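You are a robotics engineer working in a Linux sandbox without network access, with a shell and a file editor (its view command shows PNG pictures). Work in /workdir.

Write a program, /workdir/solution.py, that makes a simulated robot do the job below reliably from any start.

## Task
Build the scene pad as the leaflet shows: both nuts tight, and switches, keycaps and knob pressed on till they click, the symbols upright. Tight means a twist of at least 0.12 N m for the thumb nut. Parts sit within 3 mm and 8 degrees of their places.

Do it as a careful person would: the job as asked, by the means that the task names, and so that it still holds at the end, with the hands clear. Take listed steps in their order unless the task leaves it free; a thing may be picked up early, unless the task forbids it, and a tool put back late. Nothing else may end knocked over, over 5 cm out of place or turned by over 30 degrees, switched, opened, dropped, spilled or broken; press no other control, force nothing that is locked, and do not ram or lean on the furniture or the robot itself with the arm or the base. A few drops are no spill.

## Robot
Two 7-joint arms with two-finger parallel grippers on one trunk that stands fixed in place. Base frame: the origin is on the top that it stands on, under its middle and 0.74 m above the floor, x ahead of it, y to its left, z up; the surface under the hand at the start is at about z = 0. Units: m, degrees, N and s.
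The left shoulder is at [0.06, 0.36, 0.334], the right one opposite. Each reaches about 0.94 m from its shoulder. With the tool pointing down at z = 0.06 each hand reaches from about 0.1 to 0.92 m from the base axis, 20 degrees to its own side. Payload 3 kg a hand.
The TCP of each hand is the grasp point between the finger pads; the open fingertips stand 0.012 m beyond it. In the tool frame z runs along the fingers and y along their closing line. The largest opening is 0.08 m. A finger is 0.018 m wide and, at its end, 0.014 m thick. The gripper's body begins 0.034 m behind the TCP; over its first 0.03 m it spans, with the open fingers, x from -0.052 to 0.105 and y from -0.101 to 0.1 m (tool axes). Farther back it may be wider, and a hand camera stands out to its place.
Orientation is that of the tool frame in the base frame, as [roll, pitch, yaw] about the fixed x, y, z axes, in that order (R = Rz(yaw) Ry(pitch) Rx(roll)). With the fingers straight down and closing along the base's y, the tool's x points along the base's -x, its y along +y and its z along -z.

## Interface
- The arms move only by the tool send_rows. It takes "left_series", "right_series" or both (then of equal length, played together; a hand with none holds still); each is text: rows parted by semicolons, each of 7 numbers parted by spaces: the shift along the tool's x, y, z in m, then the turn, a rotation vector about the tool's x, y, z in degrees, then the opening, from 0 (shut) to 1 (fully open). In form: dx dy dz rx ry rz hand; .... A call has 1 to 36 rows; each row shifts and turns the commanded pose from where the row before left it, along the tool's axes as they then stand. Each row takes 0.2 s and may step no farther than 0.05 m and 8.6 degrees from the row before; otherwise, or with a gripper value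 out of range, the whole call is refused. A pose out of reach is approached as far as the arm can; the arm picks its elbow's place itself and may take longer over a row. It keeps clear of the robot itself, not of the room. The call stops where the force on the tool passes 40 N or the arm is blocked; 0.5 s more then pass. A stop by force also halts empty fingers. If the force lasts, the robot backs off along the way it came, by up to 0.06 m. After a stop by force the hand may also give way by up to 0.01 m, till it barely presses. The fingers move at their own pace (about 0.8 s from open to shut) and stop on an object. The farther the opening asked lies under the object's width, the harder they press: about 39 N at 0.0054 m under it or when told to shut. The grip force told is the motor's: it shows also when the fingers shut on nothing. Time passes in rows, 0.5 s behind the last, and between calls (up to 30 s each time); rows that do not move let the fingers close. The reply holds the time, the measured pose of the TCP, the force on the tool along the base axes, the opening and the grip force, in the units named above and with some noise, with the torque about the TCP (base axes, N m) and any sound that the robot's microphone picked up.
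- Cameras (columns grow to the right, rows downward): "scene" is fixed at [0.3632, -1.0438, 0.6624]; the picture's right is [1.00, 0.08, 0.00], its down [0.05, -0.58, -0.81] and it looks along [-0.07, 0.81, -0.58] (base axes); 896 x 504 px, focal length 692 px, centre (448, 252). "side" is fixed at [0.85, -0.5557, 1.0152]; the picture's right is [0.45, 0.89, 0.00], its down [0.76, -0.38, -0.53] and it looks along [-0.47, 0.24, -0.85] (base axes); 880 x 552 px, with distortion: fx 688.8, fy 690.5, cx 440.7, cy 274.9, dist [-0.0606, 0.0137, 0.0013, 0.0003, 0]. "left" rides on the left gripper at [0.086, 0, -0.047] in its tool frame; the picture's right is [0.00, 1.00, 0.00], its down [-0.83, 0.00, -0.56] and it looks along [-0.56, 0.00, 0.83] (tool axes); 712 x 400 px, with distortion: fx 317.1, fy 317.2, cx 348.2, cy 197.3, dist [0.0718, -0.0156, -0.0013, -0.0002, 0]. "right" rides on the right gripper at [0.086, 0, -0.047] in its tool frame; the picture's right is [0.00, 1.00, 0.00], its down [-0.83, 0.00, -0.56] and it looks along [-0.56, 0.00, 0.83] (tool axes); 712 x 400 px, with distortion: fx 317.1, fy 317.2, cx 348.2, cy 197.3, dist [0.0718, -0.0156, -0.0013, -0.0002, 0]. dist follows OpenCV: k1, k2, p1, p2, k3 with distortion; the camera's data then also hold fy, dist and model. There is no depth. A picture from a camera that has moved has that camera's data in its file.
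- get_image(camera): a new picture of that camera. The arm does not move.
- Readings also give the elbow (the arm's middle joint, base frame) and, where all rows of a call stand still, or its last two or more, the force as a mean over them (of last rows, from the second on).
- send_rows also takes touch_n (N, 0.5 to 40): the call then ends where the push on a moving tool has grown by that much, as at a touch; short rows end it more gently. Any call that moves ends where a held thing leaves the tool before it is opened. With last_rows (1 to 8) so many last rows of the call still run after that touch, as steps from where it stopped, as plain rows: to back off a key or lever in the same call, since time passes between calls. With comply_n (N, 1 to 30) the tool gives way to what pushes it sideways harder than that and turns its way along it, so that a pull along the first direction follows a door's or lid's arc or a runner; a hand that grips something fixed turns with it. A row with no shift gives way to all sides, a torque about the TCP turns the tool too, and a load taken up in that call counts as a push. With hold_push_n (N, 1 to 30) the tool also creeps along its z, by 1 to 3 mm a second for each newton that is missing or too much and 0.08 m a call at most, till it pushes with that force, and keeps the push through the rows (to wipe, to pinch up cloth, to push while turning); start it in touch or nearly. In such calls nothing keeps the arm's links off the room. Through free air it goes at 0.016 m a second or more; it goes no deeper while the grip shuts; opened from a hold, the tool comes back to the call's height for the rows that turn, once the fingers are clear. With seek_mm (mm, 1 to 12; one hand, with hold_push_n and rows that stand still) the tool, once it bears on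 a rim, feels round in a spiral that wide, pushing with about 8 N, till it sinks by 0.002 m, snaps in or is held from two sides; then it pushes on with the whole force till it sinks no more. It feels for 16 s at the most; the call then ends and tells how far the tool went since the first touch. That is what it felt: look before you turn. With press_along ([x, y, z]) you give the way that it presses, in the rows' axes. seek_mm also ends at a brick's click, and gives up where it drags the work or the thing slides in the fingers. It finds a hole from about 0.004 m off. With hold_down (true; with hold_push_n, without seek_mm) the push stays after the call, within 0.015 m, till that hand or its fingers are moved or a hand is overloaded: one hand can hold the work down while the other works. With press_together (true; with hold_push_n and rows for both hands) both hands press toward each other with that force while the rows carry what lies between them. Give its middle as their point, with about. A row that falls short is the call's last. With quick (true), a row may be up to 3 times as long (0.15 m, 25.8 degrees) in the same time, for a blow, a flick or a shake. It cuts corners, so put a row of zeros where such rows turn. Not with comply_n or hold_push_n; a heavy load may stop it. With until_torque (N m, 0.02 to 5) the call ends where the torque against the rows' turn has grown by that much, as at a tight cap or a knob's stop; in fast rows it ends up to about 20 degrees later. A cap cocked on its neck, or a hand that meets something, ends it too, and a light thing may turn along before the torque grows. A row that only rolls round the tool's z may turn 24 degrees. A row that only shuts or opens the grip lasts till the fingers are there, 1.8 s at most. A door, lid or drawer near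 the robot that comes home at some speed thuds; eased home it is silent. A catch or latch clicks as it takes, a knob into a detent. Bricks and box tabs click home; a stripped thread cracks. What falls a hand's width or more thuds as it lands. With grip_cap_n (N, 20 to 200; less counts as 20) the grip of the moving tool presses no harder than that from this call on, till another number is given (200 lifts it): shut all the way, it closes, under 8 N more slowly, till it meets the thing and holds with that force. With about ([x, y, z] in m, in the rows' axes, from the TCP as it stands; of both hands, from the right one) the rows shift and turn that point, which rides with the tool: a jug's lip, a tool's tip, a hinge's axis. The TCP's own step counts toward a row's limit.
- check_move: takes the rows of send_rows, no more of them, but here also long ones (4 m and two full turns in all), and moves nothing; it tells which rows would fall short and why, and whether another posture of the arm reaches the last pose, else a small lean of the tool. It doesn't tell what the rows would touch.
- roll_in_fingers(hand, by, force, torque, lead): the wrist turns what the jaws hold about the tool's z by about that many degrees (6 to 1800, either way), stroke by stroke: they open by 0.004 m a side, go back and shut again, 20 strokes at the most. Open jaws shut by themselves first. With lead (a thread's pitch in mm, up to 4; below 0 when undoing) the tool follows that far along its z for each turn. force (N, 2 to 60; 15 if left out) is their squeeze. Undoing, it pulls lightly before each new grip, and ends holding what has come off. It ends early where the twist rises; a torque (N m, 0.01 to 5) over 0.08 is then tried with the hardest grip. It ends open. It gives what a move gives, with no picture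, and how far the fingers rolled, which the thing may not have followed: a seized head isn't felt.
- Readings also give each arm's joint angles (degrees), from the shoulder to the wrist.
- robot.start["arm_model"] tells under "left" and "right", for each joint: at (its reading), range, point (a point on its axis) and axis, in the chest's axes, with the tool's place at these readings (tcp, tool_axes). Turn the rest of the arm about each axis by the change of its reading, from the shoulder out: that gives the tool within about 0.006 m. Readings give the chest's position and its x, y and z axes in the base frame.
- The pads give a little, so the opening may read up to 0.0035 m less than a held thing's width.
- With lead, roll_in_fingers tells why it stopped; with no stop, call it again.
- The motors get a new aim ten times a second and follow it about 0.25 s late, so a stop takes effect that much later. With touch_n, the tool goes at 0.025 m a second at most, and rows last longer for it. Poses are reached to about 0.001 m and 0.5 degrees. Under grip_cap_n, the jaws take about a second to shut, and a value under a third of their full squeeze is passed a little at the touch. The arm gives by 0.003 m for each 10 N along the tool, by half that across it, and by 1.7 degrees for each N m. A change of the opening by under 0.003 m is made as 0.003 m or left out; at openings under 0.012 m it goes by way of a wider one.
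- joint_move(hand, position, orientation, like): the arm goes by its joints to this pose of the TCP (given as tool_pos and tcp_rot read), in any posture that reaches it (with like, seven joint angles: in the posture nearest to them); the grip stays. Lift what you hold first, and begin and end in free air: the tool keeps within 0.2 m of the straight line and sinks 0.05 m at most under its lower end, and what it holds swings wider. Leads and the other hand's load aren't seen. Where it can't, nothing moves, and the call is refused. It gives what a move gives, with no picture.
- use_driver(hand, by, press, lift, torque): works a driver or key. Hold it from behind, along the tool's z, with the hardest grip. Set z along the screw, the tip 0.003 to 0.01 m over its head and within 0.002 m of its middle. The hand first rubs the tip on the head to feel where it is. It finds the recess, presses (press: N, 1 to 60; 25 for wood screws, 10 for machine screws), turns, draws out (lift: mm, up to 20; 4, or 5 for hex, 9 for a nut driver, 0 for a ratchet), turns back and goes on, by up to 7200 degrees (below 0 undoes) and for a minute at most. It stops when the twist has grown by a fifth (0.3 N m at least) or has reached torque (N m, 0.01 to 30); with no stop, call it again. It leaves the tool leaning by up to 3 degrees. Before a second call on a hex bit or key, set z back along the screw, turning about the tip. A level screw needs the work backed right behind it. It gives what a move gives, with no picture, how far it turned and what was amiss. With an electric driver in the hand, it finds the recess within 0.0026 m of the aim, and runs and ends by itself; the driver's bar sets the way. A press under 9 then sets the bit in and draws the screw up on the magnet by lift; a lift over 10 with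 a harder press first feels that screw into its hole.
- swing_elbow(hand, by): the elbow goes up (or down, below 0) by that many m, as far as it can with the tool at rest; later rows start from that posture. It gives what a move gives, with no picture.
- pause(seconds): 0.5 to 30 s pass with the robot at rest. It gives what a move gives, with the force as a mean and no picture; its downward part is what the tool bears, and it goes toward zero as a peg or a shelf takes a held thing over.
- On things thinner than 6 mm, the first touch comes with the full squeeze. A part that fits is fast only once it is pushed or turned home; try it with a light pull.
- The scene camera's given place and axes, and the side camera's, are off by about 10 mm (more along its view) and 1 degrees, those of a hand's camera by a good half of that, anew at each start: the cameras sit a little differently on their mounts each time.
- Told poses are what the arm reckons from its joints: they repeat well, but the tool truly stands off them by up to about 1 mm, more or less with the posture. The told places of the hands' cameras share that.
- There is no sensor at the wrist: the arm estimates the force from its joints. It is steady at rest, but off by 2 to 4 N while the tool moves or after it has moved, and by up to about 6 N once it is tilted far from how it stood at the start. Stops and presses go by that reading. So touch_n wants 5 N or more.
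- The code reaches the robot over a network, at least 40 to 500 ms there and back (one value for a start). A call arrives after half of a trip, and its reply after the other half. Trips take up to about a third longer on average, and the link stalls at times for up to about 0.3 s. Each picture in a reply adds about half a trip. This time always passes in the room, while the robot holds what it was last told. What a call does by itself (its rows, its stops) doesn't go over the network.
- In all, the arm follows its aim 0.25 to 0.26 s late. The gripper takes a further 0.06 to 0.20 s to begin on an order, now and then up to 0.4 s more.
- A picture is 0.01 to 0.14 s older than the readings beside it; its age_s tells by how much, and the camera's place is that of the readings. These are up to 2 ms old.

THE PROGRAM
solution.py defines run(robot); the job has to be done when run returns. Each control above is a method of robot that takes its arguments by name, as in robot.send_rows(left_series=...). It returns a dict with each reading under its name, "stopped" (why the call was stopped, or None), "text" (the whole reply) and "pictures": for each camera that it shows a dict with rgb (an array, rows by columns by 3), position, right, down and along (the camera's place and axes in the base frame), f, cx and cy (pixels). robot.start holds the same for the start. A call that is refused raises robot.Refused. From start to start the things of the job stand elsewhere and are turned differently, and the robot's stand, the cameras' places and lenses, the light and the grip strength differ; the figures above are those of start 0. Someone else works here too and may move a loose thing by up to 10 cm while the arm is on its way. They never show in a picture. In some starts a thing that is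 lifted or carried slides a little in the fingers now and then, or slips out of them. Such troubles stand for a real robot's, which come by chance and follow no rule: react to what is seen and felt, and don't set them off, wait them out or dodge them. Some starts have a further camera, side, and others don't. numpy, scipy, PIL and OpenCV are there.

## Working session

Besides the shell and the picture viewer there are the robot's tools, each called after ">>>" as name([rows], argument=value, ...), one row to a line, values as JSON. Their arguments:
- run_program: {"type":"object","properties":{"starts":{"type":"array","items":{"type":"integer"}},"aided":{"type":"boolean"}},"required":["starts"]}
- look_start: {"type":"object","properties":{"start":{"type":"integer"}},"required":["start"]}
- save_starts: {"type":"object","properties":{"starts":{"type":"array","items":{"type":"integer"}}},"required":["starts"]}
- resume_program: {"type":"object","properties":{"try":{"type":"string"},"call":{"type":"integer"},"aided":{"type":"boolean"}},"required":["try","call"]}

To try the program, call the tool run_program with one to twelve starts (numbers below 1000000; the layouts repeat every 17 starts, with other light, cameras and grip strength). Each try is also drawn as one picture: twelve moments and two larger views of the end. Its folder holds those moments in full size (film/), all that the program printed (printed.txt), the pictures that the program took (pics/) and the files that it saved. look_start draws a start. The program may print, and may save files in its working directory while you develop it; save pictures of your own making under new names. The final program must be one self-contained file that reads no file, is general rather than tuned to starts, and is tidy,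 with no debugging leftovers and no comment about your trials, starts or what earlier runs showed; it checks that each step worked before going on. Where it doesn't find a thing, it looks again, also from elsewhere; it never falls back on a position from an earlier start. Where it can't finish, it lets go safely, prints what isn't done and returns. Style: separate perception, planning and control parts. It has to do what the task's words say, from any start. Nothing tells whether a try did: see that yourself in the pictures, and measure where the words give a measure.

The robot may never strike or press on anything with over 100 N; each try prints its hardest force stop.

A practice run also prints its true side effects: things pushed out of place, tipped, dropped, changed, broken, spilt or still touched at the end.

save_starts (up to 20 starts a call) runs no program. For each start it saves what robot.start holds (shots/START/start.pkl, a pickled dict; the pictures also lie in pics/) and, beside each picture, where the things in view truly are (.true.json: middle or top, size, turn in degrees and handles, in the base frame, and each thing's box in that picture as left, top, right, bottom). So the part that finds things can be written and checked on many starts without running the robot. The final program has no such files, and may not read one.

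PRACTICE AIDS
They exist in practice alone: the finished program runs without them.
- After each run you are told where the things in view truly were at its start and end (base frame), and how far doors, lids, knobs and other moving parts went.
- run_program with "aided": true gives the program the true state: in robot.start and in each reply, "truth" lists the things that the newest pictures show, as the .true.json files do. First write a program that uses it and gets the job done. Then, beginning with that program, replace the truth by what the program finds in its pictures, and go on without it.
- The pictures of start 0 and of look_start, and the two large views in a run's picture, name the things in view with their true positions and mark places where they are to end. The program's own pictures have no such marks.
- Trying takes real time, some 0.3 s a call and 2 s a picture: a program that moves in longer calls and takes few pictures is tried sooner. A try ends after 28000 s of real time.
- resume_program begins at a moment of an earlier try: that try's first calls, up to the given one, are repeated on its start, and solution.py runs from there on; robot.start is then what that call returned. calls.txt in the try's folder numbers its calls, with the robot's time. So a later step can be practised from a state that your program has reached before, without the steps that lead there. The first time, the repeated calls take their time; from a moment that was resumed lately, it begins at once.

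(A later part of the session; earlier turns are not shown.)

View /workdir/tmp/v.png

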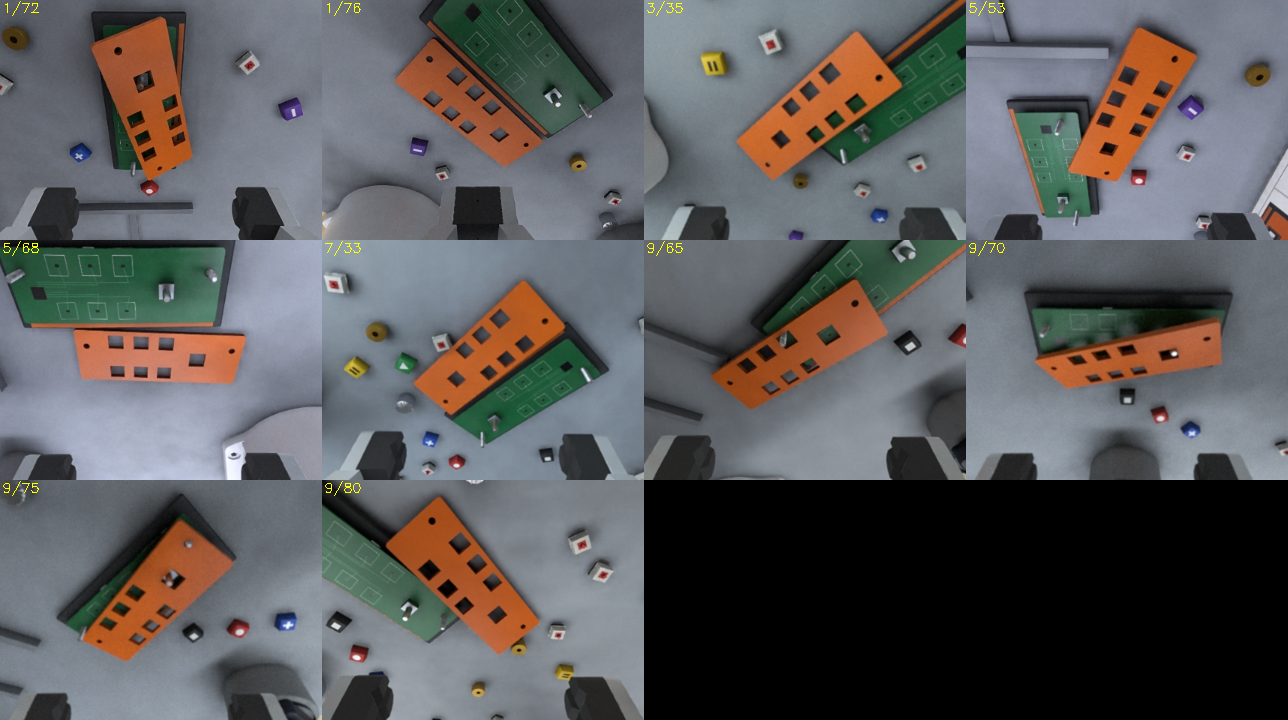

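```bash
cd /workdir; cat > dev/st.sh <<'E'
#!/bin/bash
# st.sh RUN PATTERN [count] [skip]: the story of a run from the first line that matches
grep -v "^   #\|^   REF\|^  fit\|< outlook\|< touch\|< examine\|< find \|> take\|> try_to\|< try_to\|< aside\|> recover\|> move_aside" /workdir/runs/$1/log.txt | sed -E 's/Plan\(([0-9]+) (.) [^)]*\)/\1\2/g; s/([0-9])\.[0-9]{2}( |\])/\1\2/g; s/\| -?0 -?0 /| /g; s/ [0-9.]+s$//; s/ from \[.*//; s/discover/d/' | sed -n "/$2/,\$p" | tail -n +${4:-1} | head -${3:-40} | cut -c1-110
E
bash dev/st.sh 047_start0 "SABOTAGE knob" 200 | tr '\n' ';' | cut -c1-5500; echo;  echo; bash dev/st.sh 047_start10 "SABOTAGE knob" 200 | tr '\n' ';' | cut -c1-3500
```

```text
SABOTAGE knob table;! SETBACK in mount the knob slipped out of the fingers;> mount (knob) ;> clear_pad (knob) ;> find_stray () ;  STRAY 79 92 124 points at [-38.4  67.3   6. ] +- [6.5 2.1 0. ];< find_stray 124 points at [-38.4  67.3   6. ] +- [6.5 2.1 0. ];> pluck (knob, 124 points at [-38.4  67.3   6. ] +- [6.5 2.1 0. ], 0) ;< off_pad ((11l, 0.0308), (12l, 0.0308), (12r, 0.0308) ..48);> put_aside () ;> set_down ([389 -104 0 | -44]) ;> find_stray () ;  STRAY 79 94 None;< clear_pad False;> find (knob) ;> examine (knob, [389 -105 0 | 0]) ;  d knob 95 [389 -100 0 | 0] 0.59/135;  d knob/fallen0 95 [383 -102 0 | 86] 0.00/0;  d knob/fallen1 95 [389 -100 0 | 0] 0.00/135;  d knob 96 [386 -100 0 | 0] 0.00/122;  d knob/fallen0 96 [384 -102 0 | 88] 0.48/0;  d knob/fallen1 96 [386 -100 0 | 0] 0.00/122;< rolls ();< out_of_corner (15l, 17l, 33l ..4);> set_down ([313 -68 0 | -44]) ;> find (knob) ;> examine (knob, [313 -68 0 | 0]) ;  d knob 101 [312 -68 0 | 0] 0.45/135;  d knob/fallen0 101 [314 -65 0 | 133] 0.00/0;  d knob/fallen1 101 [312 -68 0 | 0] 0.00/135;  d knob 102 [313 -67 0 | 0] 0.00/127;  d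 knob/fallen0 102 [312 -67 0 | 135] 0.53/0;  d knob/fallen1 102 [313 -67 0 | 0] 0.00/127;< rolls (94r);> set_down ([421 -175 7 | -0 -83 135]) ;> find (knob) ;> examine (knob, [426 -180 0 | 0]) ;  d knob 107 [430 -182 0 | 0] 0.00/136;  d knob/fallen0 107 [424 -174 0 | 8] 0.00/0;  d knob/fallen1 107 [430 -182 0 | 0] 0.76/136;< rolls (61r);> set_down ([421 -175 7 | -0 -83 135]) ;> find (knob) ;> examine (knob, [427 -181 0 | 0]) ;  d knob 112 [431 -184 0 | 0] 0.24/136;  d knob/fallen0 112 [428 -186 0 | 134] 0.00/0;  d knob/fallen1 112 [431 -184 0 | 0] 0.00/136;  d knob 113 [435 -182 0 | 0] 0.00/122;  d knob/fallen0 113 [430 -185 0 | 135] 0.52/0;  d knob/fallen1 113 [435 -182 0 | 0] 0.00/122;< rolls (52r);> set_down ([364 -119 7 | -0 83 -44]) ;> find (knob) ;> examine (knob, [369 -124 0 | 0]) ;  d knob 118 [372 -126 0 | 0] 0.00/136;  d knob/fallen0 118 [376 -130 0 | 19] 0.00/0;  d knob/fallen1 118 [372 -126 0 | 0] 0.69/136;< rolls (44r, 55l);> set_down ([364 -119 7 | -0 -83 135]) ;> find (knob) ;> examine (knob, [370 -125 0 | 0]) ;  d knob 123 [373 -125 0 | 0] 0.43/136;  d knob/fallen0 123 [374 -125 0 | 137] 0.00/0;  d knob/fallen1 123 [373 -125 0 | 0] 0.00/136;  d knob 124 [372 -126 0 | 0] 0.00/120;  d knob/fallen0 124 [371 -129 0 | 134] 0.48/0;  d knob/fallen1 124 [372 -126 0 | 0] 0.00/120;< rolls (62r);> set_down ([421 -175 7 | -0 83 -44]) ;> find (knob) ;> examine (knob, [426 -180 0 | 0]) ;  d knob 129 [431 -182 0 | 0] 0.00/136;  d knob/fallen0 129 [424 -174 0 | 12] 0.00/0;  d knob/fallen1 129 [431 -182 0 | 0] 0.74/136;< rolls (65r);> set_down ([364 -119 7 | -76 -59 -146]) ;> find (knob) ;> examine (knob, [369 -123 0 | 0]) ;  d knob 134 [371 -122 0 | 0] 0.49/136;  d knob/fallen0 134 [372 -121 0 | 137] 0.00/0;  d knob/fallen1 134 [371 -122 0 | 0] 0.00/136;  d knob 135 [371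 -122 0 | 0] 0.00/124;  d knob/fallen0 135 [369 -125 0 | 135] 0.55/0;  d knob/fallen1 135 [371 -122 0 | 0] 0.00/124;< rolls (62r);> set_down ([421 -175 7 | -0 83 -44]) ;> find (knob) ;> examine (knob, [427 -181 0 | 0]) ;  d knob 140 [429 -183 0 | 0] 0.00/136;  d knob/fallen0 140 [423 -175 0 | 11] 0.00/0;  d knob/fallen1 140 [429 -183 0 | 0] 0.70/136;< rolls (50r);> set_down ([421 -175 7 | 83 0 45]) ;> find (knob) ;> examine (knob, [428 -181 0 | 0]) ;  d knob 145 [430 -180 0 | 0] 0.29/136;  d knob/fallen0 145 [427 -184 0 | 136] 0.00/0;  d knob/fallen1 145 [430 -180 0 | 0] 0.00/136;  d knob 146 [430 -179 0 | 0] 0.00/121;  d knob/fallen0 146 [427 -182 0 | 135] 0.53/0;  d knob/fallen1 146 [430 -179 0 | 0] 0.00/121;< rolls (79r);> set_down ([421 -175 7 | -0 -83 135]) ;> find (knob) ;> examine (knob, [426 -179 0 | 0]) ;  d knob 151 [427 -180 0 | 0] 0.74/135;< to_seat (44l, 44l, 45l ..48);SABOTAGE knob table;! SETBACK in mount the knob slipped out of the fingers;> mount (knob) ;> clear_pad (knob) ;> find_stray () ;  STRAY 79 155 None;< clear_pad False;> find (knob) ;> examine (knob, [149 -19 0 | 0]) ;  d knob 156 [156 -7 0 | 0] 0.25/136;  d knob/fallen0 156 [192 -29 0 | 155] 0.00/0;  d knob/fallen1 156 [156 -7 0 | 0] 0.00/136;  d knob 157 [186 -40 0 | 0] 0.32/129;  d knob/fallen0 157 [197 -34 0 | 155] 0.19/0;  d knob/fallen1 157 [186 -40 0 | 0] 0.00/129;> examine (knob, [397 -280 0 | 0]) ;  d knob 158 [391 -280 0 | 0] 0.52/135;  d knob/fallen0 158 [385 -278 0 | 79] 0.00/0;  d knob/fallen1 158 [391 -280 0 | 0] 0.00/135;  d knob 159 [400 -285 0 | 0] 0.76/123;< to_seat (17l, 21l, 21l ..32);! SETBACK in take the knob isn't where it was;> mount (knob) ;> clear_pad (knob) ;> find_stray () ;  STRAY 79 161 None;< clear_pad False;> find (knob) ;> examine (knob, [401 -281 0 | 0]) ;  d knob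 162 [390 -285 0 | 0] 0.56/135;  d knob/fallen0 162 [422 -265 0 | 2] 0.00/0;  d knob/fallen1 162 [390 -285 0 | 0] 0.00/135;  d knob 163 [399 -286 0 | 0] 0.82/125;< to_seat (17l, 21l, 21l ..32);! SETBACK in take the knob isn't where it was;> mount (knob) ;> clear_pad (knob) ;> find_stray () ;  STRAY 79 165 None;< clear_pad False;> find (knob) ;> examine (knob, [396 -286 0 | 0]) ;  d knob 166 [390 -285 0 | 0] 0.55/136;  d knob/fallen0 166 [423 -265 0 | 9] 0.00/0;  d knob/fallen1 166 [390 -285 0 | 0] 0.00/136;  d knob 167 [400 -285 0 | 0] 0.80/125;< to_seat (17l, 21l, 21l ..32);! SETBACK in take the knob isn't where it was;> mount (knob) ;> clear_pad (knob) ;> find_stray () ;  STRAY 79 169 None;< clear_pad False;> find (knob) ;> examine (knob, [176 -39 0 | 0]) ;  d knob 170 [170 -30 0 | 


SABOTAGE knob table;! SETBACK in mount the knob slipped out of the fingers;> mount (knob) ;> clear_pad (knob) ;> find_stray () ;  STRAY 100 105 None;< clear_pad False;> find (knob) ;> examine (knob, [453 84 0 | 0]) ;> examine (knob, [451 108 0 | 0]) ;> examine (knob, [271 191 0 | 0]) ;  d knob 106 [262 176 0 | 0] 0.00/126;  d knob/fallen0 106 [246 195 0 | 152] 0.30/0;  d knob/fallen1 106 [262 176 0 | 0] 0.00/126;  d knob 107 [279 188 0 | 0] 0.44/119;  d knob/fallen0 107 [246 194 0 | 152] 0.28/0;  d knob/fallen1 107 [279 188 0 | 0] 0.00/119;< rolls ();< out_of_corner ();> make_room ([246 195 0 | 152]) ;> examine (knob, [195 208 0 | 0]) ;  d knob 108 [192 215 0 | 0] 0.20/136;  d knob/fallen0 108 [213 199 0 | 151] 0.00/0;  d knob/fallen1 108 [192 215 0 | 0] 0.00/136;  d knob 109 [212 222 0 | 0] 0.32/130;  d knob/fallen0 109 [212 210 0 | 153] 0.21/0;  d knob/fallen1 109 [212 222 0 | 0] 0.00/130;> examine (knob, [304 262 0 | 0]) ;  d knob 110 [299 255 0 | 0] 0.22/135;  d knob/fallen0 110 [281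 276 0 | 151] 0.00/0;  d knob/fallen1 110 [299 255 0 | 0] 0.00/135;  d knob 111 [294 260 0 | 0] 0.00/66;! SETBACK in make_room a part lies out of reach;> mount (knob) ;> clear_pad (knob) ;> find_stray () ;  STRAY 100 112 None;< clear_pad False;> find (knob) ;> examine (knob, [333 145 0 | 0]) ;  d knob 113 [319 170 0 | 0] 0.24/132;  d knob/fallen0 113 [314 159 0 | 153] 0.18/0;  d knob/fallen1 113 [319 170 0 | 0] 0.00/132;  d knob 114 [306 155 0 | 0] 0.00/66;  d knob/fallen0 114 [277 195 0 | 63] 0.34/0;  d knob/fallen1 114 [306 155 0 | 0] 0.00/66;< rolls ();< out_of_corner (55r, 63r, 65r ..4);! SETBACK in take the knob slipped out of the fingers;> mount (knob) ;> clear_pad (knob) ;> find_stray () ;  STRAY 100 117 None;< clear_pad False;> find (knob) ;> examine (knob, [279 182 0 | 0]) ;  d knob 118 [287 179 0 | 0] 0.00/127;  d knob/fallen0 118 [254 185 0 | 152] 0.31/0;  d knob/fallen1 118 [287 179 0 | 0] 0.00/127;  d knob 119 [274 164 0 | 0] 0.38/119;  d knob/fallen0 119 [255 185 0 | 151] 0.28/0;  d knob/fallen1 119 [274 164 0 | 0] 0.00/119;< rolls ();< out_of_corner (97r);! SETBACK in take the fingers met something at the knob;> find (knob) ;> examine (knob, [312 253 0 | 0]) ;  d knob 122 [305 255 0 | 0] 0.30/135;  d knob/fallen0 122 [297 279 0 | 153] 0.00/0;  d knob/fallen1 122 [305 255 0 | 0] 0.00/135;  d knob 123 [301 253 0 | 0] 0.00/66;> examine (knob, [445 204 0 | 0]) ;> examine (knob, [451 108 0 | 0]) ;> examine (knob, [453 84 0 | 0]) ;> examine (knob, [130 -19 0 | 0]) ;  d knob 124 [125 -21 0 | 0] 0.59/133;  d knob/fallen0 124 [123 -25 0 | 87] 0.18/0;  d knob/fallen1 124 [125 -21 0 | 0] 0.00/133;  d knob 125 [126 -21 0 | 0] 0.77/66;< to_seat (42r, 47r, 47r ..24);! SETBACK in take the knob isn't where it was;> mount (knob) ;> clear_pad (knob) ;> find_stray () ;  STRAY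 100 127 None;< clear_pad False;> find (knob) ;> examine (knob, [311 251 0 | 0]) ;  d knob 128 [337 268 0 | 0] 0.17/135;  d knob/fallen0 128 [343 252 0 | 152] 0.00/0;  d knob/fallen1 128 [337 268 0 | 0] 0.00/135;  d knob 129 [303 255 0 | 0] 0.52/108;  d knob/fallen0 129 [338 256 0 | 152] 0.23/0;  d knob/fallen1 129 [303 255 0 | 0] 0.00/108;< to_seat ();< out_of_corner ();> make_room ([303 255 0 | 0]) ;! SETBACK in make_room a part lies out of reach;> mount (knob) ;> clear_pad (knob) ;> find_stray () ;  STRAY 100 130 None;< clear_pad False;> find (knob) ;> examine (knob, [312 250 0 | 0]) ;  d knob 131 [305 252 0 | 0] 0.25/133;> examine (knob, [445 204 0 | 0]) ;> examine (knob, [451 108 0 
```

```bash
cd /workdir && wc -l src/*.py && cat src/h_job.py
```

```text
   126 src/a_head.py
   264 src/b_sight.py
   201 src/c_shapes.py
   241 src/c_spot.py
   187 src/c_watch.py
   111 src/d_kin.py
   158 src/e_room.py
   264 src/f_grasp.py
   232 src/g_hand.py
   574 src/h_job.py
  2358 total


# ======================================================================================================
# The job
# ======================================================================================================

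THREAD_PITCH = 0.8 * MM
ROW_MARGIN = 5.5 * MM                                       # how far the fingers can open between the rows of keys
NUDGES = 0.5 * MM * np.array([(0, 0), (1, 0), (-1, 0), (0, 1), (0, -1), (2, 0), (-2, 0), (1, 1), (-1, -1), (1, -1), (-1, 1),
                              (3, 0), (-3, 0), (2, 1), (-2, -1), (2, -1), (-2, 1)])


class Job:
    def __init__(self, robot):
        self.link = Link(robot)
        self.room = Room([Arm(self.link, side) for side in SIDES])
        self.arm = self.room.arms[0]                        # the one at work; the other waits on its perch
        self.calibrated = []
        self.dice = np.random.default_rng(0)
        self.survey = []                                    # the first views of the table, each with its arm
        self.bench = self.planner = self.portrait = None
        self.setbacks = 0

    @property
    def arms(self):
        """The arms that can be used, the one at work first; only that one while it holds something."""
        return [self.arm] if self.arm.kind else sorted(self.calibrated, key=lambda arm: arm is not self.arm)

    # ---- getting about -------------------------------------------------------------------------------

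    def lift_clear(self):
        """Draws the hand back along its fingers, or straight up if the arm can't follow that."""
        arm, clear = self.arm, hovering(self.arm.kind, self.arm.aim)
        with suppress(NoWay):
            if clear[2, 3] > arm.aim[2, 3] + 5 * MM:
                arm.move(clear, 0.015)
        if arm.aim[2, 3] < HOVER - 0.01:
            arm.rise(HOVER - arm.aim[2, 3], 0.015)

    def park(self):
        self.lift_clear()
        self.arm.travel(self.room, PERCH, self.dice)

    def go(self, arm, q):
        if arm is not self.arm:
            self.park()
            self.arm = arm
        self.lift_clear()
        arm.travel(self.room, q, self.dice)

    def go_over(self, arm, kind, tool):
        self.room.clutter = None
        q, _ = self.room.posture(arm, hovering(kind, tool), tool, arm.load)
        if q is None:
            raise NoWay(f"the place of the {kind.name} is out of reach")
        self.go(arm, q)

    # ---- looking -------------------------------------------------------------------------------------

    def picture(self, arm):
        """A view with the held part, the robot and the leaflet marked as hiding the rest."""
        view = arm.look()
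        if arm.kind:
            self.watch_hold(view)
            view.hide(box_corners(view.tool @ arm.held, arm.kind.size, MM))
        view.hide_balls(self.room.in_the_way(arm, arm.q), 2 * MM)
        if self.bench:
            view.hide(leaflet_corners(self.bench.leaflet), 5)
        return view

    def look(self):
        view = self.picture(self.arm)
        self.bench.note(view)
        return view

    def look_at(self, point, distance, leans=ANY_WAY):
        outlook = self.planner.outlook(self.arms, point, distance, leans)
        try:
            if outlook:
                self.go(*outlook)
                return self.look()
        except NoWay:
            return None

    def get_bearings(self):
        """Finds the leaflet and the base from high up."""
        for arm in self.room.arms:
            arm.rise(0.06)
        for roll in (0, 50, -50, 0):
            for arm in sorted(self.room.arms, key=lambda arm: -arm.pose[0, 3]):
                arm.travel(self.room, PERCH + roll * np.eye(7)[6], self.dice)
            self.survey += [(arm, self.picture(arm)) for arm in self.room.arms]
            leaflet, base = find_leaflet_and_base([view for _, view in self.survey])
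            if leaflet is not None and base is not None:
                break
        else:
            raise Setback("the base or the leaflet wasn't found")
        for arm in self.room.arms:
            arm.travel(self.room, PERCH, self.dice)
        self.room.furnish(leaflet, base[:3, 1])
        self.bench = Bench(leaflet, base)
        self.planner = Planner(self.room, self.bench, self.dice)
        for _, view in self.survey:
            self.bench.note_sheets(view.without(leaflet_corners(leaflet)))

    def calibrate(self, arm):
        """Learns from the bare base how the camera sits on the hand."""
        views, mounts = [], []
        for q in self.planner.calibration_postures(arm):
            self.go(arm, q)
            views.append(self.picture(arm))
            mounts.append(place_of(inv(arm.told_pose) @ views[-1].told))
            if len(views) == 1 and not self.bench.track_pad(views, wide=True):
                raise Setback("the base wasn't seen again")
        found = camera_fix_and_base(views, level(*place_of(self.bench.pad)[:2], 0, yaw_of(self.bench.pad)))
        if found is None:
            raise Setback(f"the views of the {arm.side} camera don't agree")
        arm.camera_fix, self.bench.pad = found
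        arm.mount, arm.reading_fix = frame(np.mean(mounts[:4], 0), MOUNT[:3, :3]), np.eye(4)
        with suppress(NoWay):
            self.feel_deck(arm)
        for view in views + [view for owner, view in self.survey if owner is arm]:
            view.fix = arm.camera_fix
        self.bench.leaflet = fit_leaflet([view for _, view in self.survey], self.bench.leaflet)
        self.room.furnish(self.bench.leaflet, self.bench.pad[:3, 1])
        for view in views:
            self.bench.note(view)
        self.calibrated.append(arm)

    def feel_deck(self, arm):
        """Touches the base, and so learns how high over the fingertips the camera is."""
        touching = self.planner.easiest(arm, [self.bench.pad @ level(0, 0, DECK_Z, yaw) @ TIPS_TO_TOOL for yaw in (0, 180)])
        self.go_over(arm, NUT, touching)
        arm.grip(0)
        arm.move(raised(touching, 8 * MM), 0.02)
        if arm.touch(touching[2, 3] - 6 * MM):
            arm.table_z = tips_of(arm.pose)[2] - DECK_Z
            view = self.picture(arm)
            base = settle(base_edges, [view], self.bench.pad, (3 * MM, 3 * MM, 3 * MM, 0.2, 0.2, 1), (12, 8, 5, 3, 2, 1.5))
            error = (inv(base.pose) @ view.tool @ shift(z=FINGERTIP))[2, 3] - DECK_Z
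            if base.support > 0.5 and abs(error) < 2.5 * MM:
                arm.camera_fix = inv(MOUNT) @ shift(z=-error) @ MOUNT @ arm.camera_fix
        self.lift_clear()
        arm.grip(0.04)

    def examine(self, kind, lead):
        """From close looks at the lead: the kind, or the one that stands for it as it has fallen, and its pose; or None."""
        found, margin = None, 0.0
        for leans in (ANY_WAY, FROM_ABOVE):
            view = self.look_at(place_of(lead), 0.24 if kind.name in SHEET_COLOURS else 0.16, leans)
            if not view:
                break
            leads = [pose for pose in self.bench.leads(kind, unlikely=True) if apart(pose, lead) < 0.03]
            lead, view = min(leads, key=partial(apart, lead), default=lead), view.before_robot()
            lies = self.bench.other_lies(kind, lead)
            for lie in [kind] + lies:
                sighting = discover(lie, view, lead)
                if sighting.support - lie.sure > margin:
                    found, margin = (lie, sighting.pose), sighting.support - lie.sure
                if lie is kind and margin > 0.2:
                    break
            if margin > 0.12 or not lies:
                break
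        return found

    def find(self, kind):
        """How and where a loose part of this kind lies; searches the table outward from the pad if none is known."""
        for _ in range(3):
            doubted = []
            while True:
                leads = [lead for lead in self.bench.leads(kind, unlikely=not len(self.bench.unseen))
                         if all(apart(lead, other) > 0.015 for other in doubted)]
                if leads:
                    found = self.examine(kind, leads[0])
                    if found:
                        return found
                    doubted.append(leads[0])
                elif len(self.bench.unseen):
                    self.look_at(self.bench.next_to_search(), 0.32)
                else:
                    break
            self.bench.missed(kind)
        raise Lost(f"no {kind.name} was found")

    def see_again(self, kind, part):
        sighting = locate(kind, self.look().before_robot(), part)
        if kind.marks is None:                              # a fallen part shows badly from the side
            return sighting.pose if sighting.support > kind.sure and kind.name != "knob" else part
        if sighting.support < 0.85 * kind.sure:
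            raise Setback(f"the {kind.name} isn't where it was")
        return sighting.pose

    def watch_hold(self, view):
        """Measures the held part in the fingers, where it may have slid down."""
        arm, kind, held = self.arm, self.arm.kind, view.tool @ self.arm.held
        sheet = kind.name in SHEET_COLOURS
        if kind.marks is None or not sheet and tilt_of(arm.held) > 8:    # there is no telling from such a view
            return
        sighting = recognise(kind, view, held, (2 * MM, 2 * MM, MM, 2, 2, 2) if sheet else (MM, MM, 0.2 * MM, 0.2, 0.2, 1))
        if sighting.support < kind.sure + 0.13 or kind is KNOB:
            spreads = (2 * MM, 2 * MM, 2 * MM, 4, 4, 4) if sheet else (0.4 * MM, 0.4 * MM, MM, 2, 2, 2)
            slid = best(recognise(kind, view, raised(held, -depth * MM), spreads) for depth in range(-4, 14))
            if slid.support > sighting.support + (0 if sheet else 0.15):
                sighting = slid
        arm.held_well = sighting.support > 0.85 * kind.sure
        if arm.held_well:
            arm.held = inv(view.tool) @ sighting.pose

    def watch_pad(self, earlier=()):
        """Measures the held part and the pad in a new view, which is returned."""
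        view = self.picture(self.arm)
        if not self.arm.held_well:
            raise Setback(f"the {self.arm.kind.name} doesn't sit well in the fingers")
        if not self.bench.track_pad([*earlier, view]) and not self.bench.track_pad([view], wide=True):
            self.find_pad()
            raise Setback("the pad wasn't where it had been")
        return view

    def find_pad(self):
        for distance in (0.22, 0.36):
            view = self.look_at(place_of(self.bench.pad), distance)
            if view and (self.bench.track_pad([view]) or self.bench.track_pad([view], wide=True)):
                return
        raise Setback("the pad wasn't found")

    def portray_pad(self):
        """Keeps a view of the pad, against which a part that falls on it will show."""
        self.portrait = None
        view = self.look_at(apply(self.bench.pad, (0, 0, PLATE_Z)), 0.25, FROM_ABOVE)
        if view and self.bench.track_pad([view]):
            self.portrait = Portrait(self.arm, view, self.bench.pad)

    def find_stray(self):
        """Points of the pad's frame that fill a thing which wasn't there in the portrait; or None."""
        arm, old_view, old_pad = self.portrait
        for _ in range(3):
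            pad = self.bench.pad
            q, _ = self.room.posture(arm, pad @ inv(old_pad) @ old_view.tool)
            if q is None:
                break
            self.go(arm, q)
            view = self.look()
            if not self.bench.track_pad([view]):
                self.find_pad()
            elif apart(pad, self.bench.pad) < 5 * MM:
                return self.bench.stray(self.portrait, view)

    # ---- taking and putting down ---------------------------------------------------------------------

    def take(self, kind, part, plan):
        arm, sheet = plan.arm, kind.name in SHEET_COLOURS
        self.go_over(arm, kind, part @ plan.grip)
        arm.grip(opening_for(kind))
        part = self.see_again(kind, part)
        tool = part @ plan.grip
        near = backed(tool, max(0.026 if kind is BOARD else 0.018, 0.06 - (plan.grip @ MOUNT)[2, 3]))
        if not arm.can_reach(near, raised(tool, 2 * MM), tool):
            raise NoWay(f"the {arm.side} hand can't get at the {kind.name} this way")
        arm.move(near, 0.02)
        part = self.see_again(kind, part)
        tool = part @ plan.grip
        landing = raised(tool, 3 * MM)
        arm.move(backed(landing, 0.015), 0.02)
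        arm.steer(backed(landing, 0.013), 0.8 * MM)
        if tilt_of(tool) > 5:
            arm.touch(landing[2, 3], backed)
        over_table = lowest_point(plan.grip)
        arm.touch(tool[2, 3] - (0 if sheet else over_table + 4 * MM))
        error = arm.pose[2, 3] - tool[2, 3] + (0 if sheet else over_table)
        if error > 3 * MM:
            raise NoWay(f"the fingers met something at the {kind.name}")
        if not sheet:                                       # the table that was felt gives the part's true height
            part = raised(part, error)
            arm.table_z = part[2, 3]
            arm.rise(over_table + 0.3 * MM)
        self.close_on(kind, part)
        self.bench.taken(kind, part)
        arm.move(backed(raised(arm.aim, 5 * MM), 7 * MM), 4 * MM)
        self.lift_clear()
        self.picture(arm)

    def close_on(self, kind, part):
        arm, opening = self.arm, self.arm.opening
        arm.grip(0)
        least = 8 * MM if kind.marks is None else kind.width - 5 * MM
        if not least < arm.gap < min(kind.width + 0.4 * kind.size[0], opening - MM):
            arm.grip(opening)
            raise NoWay(f"the fingers missed the {kind.name}")
        arm.kind, arm.held, arm.held_gap = kind, inv(arm.pose) @ part, arm.gap
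        self.link.clicked = False
        if kind.name not in SHEET_COLOURS:
            arm.held[1, 3] = 0.0

    def release(self, kind, margin):
        self.arm.kind = None
        self.arm.grip(kind.width + margin)

    def touch_down(self):
        self.arm.touch(self.arm.pose[2, 3] - lowest_point(self.arm.pose) - 4 * MM)

    def set_down(self, goal):
        """Puts the held part on the table."""
        arm, kind = self.arm, self.arm.kind
        self.go_over(arm, kind, goal @ inv(arm.held))
        self.look()
        tool = goal @ inv(arm.held)
        if not fingers_clear(tool, opening_for(kind), self.bench.clutter()):
            raise Setback("the free spot is taken")
        arm.move(raised(tool, 0.025), 0.02)
        self.touch_down()
        excess = (arm.pose @ arm.held)[2, 3] - goal[2, 3]
        part = raised(arm.pose @ arm.held, -excess)
        arm.held = inv(arm.pose) @ part
        if excess > (0.016 if kind.name in SHEET_COLOURS else 0.008):
            self.bench.laid_down(KNOB, part)                # the part that is most easily overlooked
            raise Setback("the spot isn't bare table")
        self.release(kind, 0.012)
        self.bench.laid_down(kind, part)
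        self.lift_clear()

    def put_aside(self):
        arm = self.arm
        self.lift_clear()
        plans = self.planner.aside(arm.kind, [Plan(0, arm, inv(arm.held), None)])
        if not plans:
            raise Setback(f"there is no room to put the {arm.kind.name} down")
        self.set_down(plans[0].goal)

    def try_to_take(self, kind, part, plan):
        """Tells whether the part was taken; a way that doesn't work isn't planned again."""
        try:
            self.take(kind, part, plan)
        except NoWay as setback:
            if self.arm.kind:
                raise
            print(f"Trying another way, as {setback}.")
            self.planner.failed.append((plan.arm, part @ plan.grip))
        return self.arm.kind is not None

    def move_aside(self, kind, part, plans):
        if self.try_to_take(kind, part, plans[0]):
            self.set_down(plans[0].goal)

    def make_room(self, part):
        """Moves the nearest loose part that can be taken away from this one."""
        for kind, lead in self.bench.neighbours(part):
            neighbour = self.examine(kind, lead)
            plans = neighbour and self.planner.out_of_corner(self.arms, *neighbour)
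            if plans:
                return self.move_aside(*neighbour, plans)
        self.planner.failed.clear()
        raise Setback("a part lies out of reach")

    def pluck(self, kind, stray, attempt):
        """Takes what lies astray on the pad to a free spot."""
        options = self.planner.off_pad(self.arms, stray)
        if not options:
            raise Setback("what lies on the pad can't be reached")
        plan, opening = options[4 * attempt % len(options)]
        arm, tool = plan.arm, self.bench.pad @ plan.grip
        self.go_over(arm, kind, tool)
        arm.grip(opening)
        arm.steer(raised(tool, 0.05 - tips_of(tool)[2]), 0.6 * MM)
        arm.touch(tool[2, 3])
        self.close_on(lump_of(kind), raised(arm.pose @ inv(TIPS_TO_TOOL), -6 * MM))
        arm.rise(0.016, 4 * MM)
        self.put_aside()

    # ---- fitting -------------------------------------------------------------------------------------

    def insert(self, seat, goal):
        """Lowers the held part into its seat as far as it goes lightly."""
        arm, sheet = self.arm, seat.kind.name in SHEET_COLOURS

        def over_seat(height):
            return raised(self.bench.pad @ goal @ inv(arm.held), height)

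        self.go_over(arm, seat.kind, over_seat(0))
        if sheet:                                           # step aside as far as there is room, since the sheet hides the pad
            across = self.bench.pad[:3, 1]
            with suppress(NoWay):
                arm.move(frame(-0.08 * across * np.sign(across @ arm.aim[:3, 0] + 0.5)) @ arm.aim, 0.02)
        overview = self.watch_pad()
        arm.move(hovering(seat.kind, over_seat(0)), 0.02)
        arm.move(over_seat(seat.entry + 0.015), 0.02)
        arm.move(over_seat(seat.entry + 3 * MM), 4 * MM)
        drift = np.zeros(3)
        for nudge in NUDGES:
            for _ in range(2):
                self.watch_pad([overview] if sheet else [])
                target, before = frame(-drift) @ over_seat(seat.entry + 3 * MM) @ shift(*nudge), arm.aim
                arm.steer(target, lever=0.1 if sheet else 0.01)
                if norm(place_of(arm.aim) - place_of(before)) < 1.5 * MM:
                    break
            start = arm.pose
            arm.touch(start[2, 3] - self.over_home(seat) - MM)
            if self.over_home(seat) < seat.entered:
                return
            drift = np.clip(tips_of(arm.pose) - tips_of(start), -0.5 * MM, 0.5 * MM) * [1, 1, 0]
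            arm.rise(start[2, 3] - arm.pose[2, 3], 4 * MM)
        raise Setback(f"the {seat.label} didn't go in")

    def over_home(self, seat):
        """How far the held part is over its place."""
        return (self.arm.pose @ self.arm.held)[2, 3] - self.arm.table_z - seat.pose[2, 3]

    def screw_tight(self, seat):
        """Turns the held nut down its stud till it has resisted twice, and then a little more."""
        arm, height, stops = self.arm, self.over_home(seat), 0
        home = place_of(raised(arm.pose @ arm.held, -height))

        def line_up():                                      # the hand drifts from stroke to stroke
            arm.move(raised(level(*home, yaw_of(arm.pose @ DOWN)) @ NUT.grips[0] @ TIPS_TO_TOOL, max(height, 0.0)), 2 * MM)

        if arm.held[2, 3] - FINGERTIP - NUT.grips[0][2, 3] > 1.5 * MM:
            self.release(NUT, ROW_MARGIN)
            line_up()
        arm.kind = None
        while stops < 2:
            turned, reason = arm.screw(450, THREAD_PITCH, 0.2)
            height -= THREAD_PITCH * turned / 360
            if reason and "twist" not in reason or height < -3.5 * MM:
                raise Setback(f"the {seat.label} doesn't get tight")
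            stops += bool(reason)
            line_up()
        if height > 2.5 * MM:
            arm.screw(-720, -THREAD_PITCH, 0.3)
            raise Setback(f"the {seat.label} jammed on its way down")
        arm.screw(90, THREAD_PITCH, 0.3)

    def touch_top(self, seat, height):
        """Feels with the shut fingers for the top of a part that stands in its seat, at most that far over its place."""
        arm, top = self.planner.at_seat([self.arm], seat)
        top = raised(top, arm.table_z + height - self.bench.pad[2, 3])
        if apart(arm.pose, top) > 0.01:
            self.go_over(arm, seat.kind, top)
        else:
            top = top @ turn("z", round(yaw_of(inv(top) @ arm.pose) / 180) * 180)
            arm.rise(top[2, 3] + 0.01 - arm.pose[2, 3], 5 * MM)
        arm.grip(0)
        arm.steer(raised(top, 0.007), 0.5 * MM)
        arm.touch(top[2, 3] - height - 3 * MM)
        arm.held = inv(TIPS_TO_TOOL) @ shift(z=-seat.kind.size[2])

    def press_home(self, seat):
        """Presses the part till it clicks: gently in the fingers, where it would slide, and then from above."""
        arm, height = self.arm, self.over_home(seat)
        if arm.kind:
            if seat.kind is not SWITCH:
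                arm.press(24, height + MM)
            self.release(seat.kind, ROW_MARGIN)
            if not self.link.clicked:
                self.touch_top(seat, height)
        if not self.link.clicked:
            arm.press(37, 0.012)
        if not self.link.clicked:
            raise Setback(f"the {seat.label} didn't click")

    def fasten(self, seat):
        """Makes the part that stands in its seat fast, and lets go of it."""
        if seat.kind.name in SHEET_COLOURS:
            self.arm.press(9, 0.02)
            if self.over_home(seat) > 2.2 * MM:
                raise Setback(f"the {seat.label} doesn't lie flat")
            self.release(seat.kind, 0.012)
        elif seat.kind is NUT:
            try:
                self.screw_tight(seat)
            finally:
                self.release(NUT, ROW_MARGIN)
        else:
            self.press_home(seat)

    def clear_pad(self, seat):
        """Takes off what has fallen on the pad. Tells whether the part is found standing in its seat instead."""
        for attempt in range(6):
            stray = self.find_stray()
            if stray is None:
                return False
            if not attempt and norm(stray.mean(0)[:2] - seat.pose[:2, 3]) < 5 * MM:
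                self.touch_top(seat, seat.entry + 3 * MM)
                if -1.5 * MM < self.over_home(seat) < seat.entered and self.setbacks % 3:
                    return True
            else:
                with suppress(NoWay):
                    self.pluck(seat.kind, stray, attempt + self.setbacks - 1)
                self.recover()
        raise Setback("a part lies astray on the pad")

    def fetch(self, seat):
        """Takes a part for the seat, by way of a free spot if it lies awkwardly. Returns its goal in the pad."""
        for attempt in range(16):
            kind, part = self.find(seat.kind)
            upright = kind is seat.kind
            direct = self.planner.to_seat(self.arms, part, seat) if upright else []
            cost = direct[0].cost if direct else np.inf
            detours = [] if upright else self.planner.rolls(self.arms, kind, part)
            if not detours and cost > EASY + 20 * attempt:
                detours = self.planner.out_of_corner(self.arms, kind, part)
            if detours and detours[0].cost < cost - 15:
                self.move_aside(kind, part, detours)
            elif direct:
                fair = [plan for plan in direct if plan.cost < cost + 40]
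                plan = fair[self.setbacks % len(fair)]
                if self.try_to_take(kind, part, plan):
                    return plan.goal
            else:
                self.make_room(part)
        raise Setback(f"the {seat.kind.name} couldn't be taken")

    def mount(self, seat):
        if seat.kind.name in SMALL_KINDS and not self.setbacks:
            self.portray_pad()
        if not (self.setbacks and self.portrait and self.clear_pad(seat)):
            self.insert(seat, self.fetch(seat))
        self.fasten(seat)
        self.bench.mounted.append(seat)

    # ---- the whole -----------------------------------------------------------------------------------

    def recover(self):
        """Empties the fingers; a part that has clicked home stays there."""
        if self.arm.kind and self.link.clicked:
            self.release(self.arm.kind, ROW_MARGIN)
        elif self.arm.kind:
            self.put_aside()
        self.lift_clear()

    def let_go(self):
        """Lowers what couldn't be put aside onto whatever is under it."""
        if self.arm.kind:
            self.touch_down()
            self.release(self.arm.kind, 0.012)

    def persist(self, action, *arguments, tries=10):
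        """Tries again after each setback, with empty fingers; raises the last one if nothing helps."""
        for self.setbacks in range(tries):
            try:
                if self.setbacks:
                    self.recover()
                return action(*arguments)
            except Setback as setback:
                print(f"Setback: {setback}.")
                if isinstance(setback, Dropped):
                    self.bench.dropped(setback.kind, setback.place)
                if isinstance(setback, Lost) or self.setbacks == tries - 1:
                    raise

    def build(self):
        self.get_bearings()
        for arm in self.room.arms:
            with suppress(Setback):
                self.persist(self.calibrate, arm, tries=3)
        if not self.calibrated:
            raise Setback("no camera could be calibrated")
        for seat in SEATS:
            self.persist(self.mount, seat)

    def finish(self):
        """Puts down what is still held, takes the hands away and tells what isn't done."""
        for action in (self.recover, self.let_go, self.park) if self.bench else ():
            with suppress(Setback):
                self.persist(action, tries=3)
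        missing = [seat.label for seat in SEATS if not self.bench or seat not in self.bench.mounted]
        print(f"Not done: {', '.join(missing)}." if missing else "The scene pad is built.")


def run(robot):
    job = Job(robot)
    try:
        job.build()
    except Setback as setback:
        print(f"Giving up: {setback}.")
    job.finish()
```

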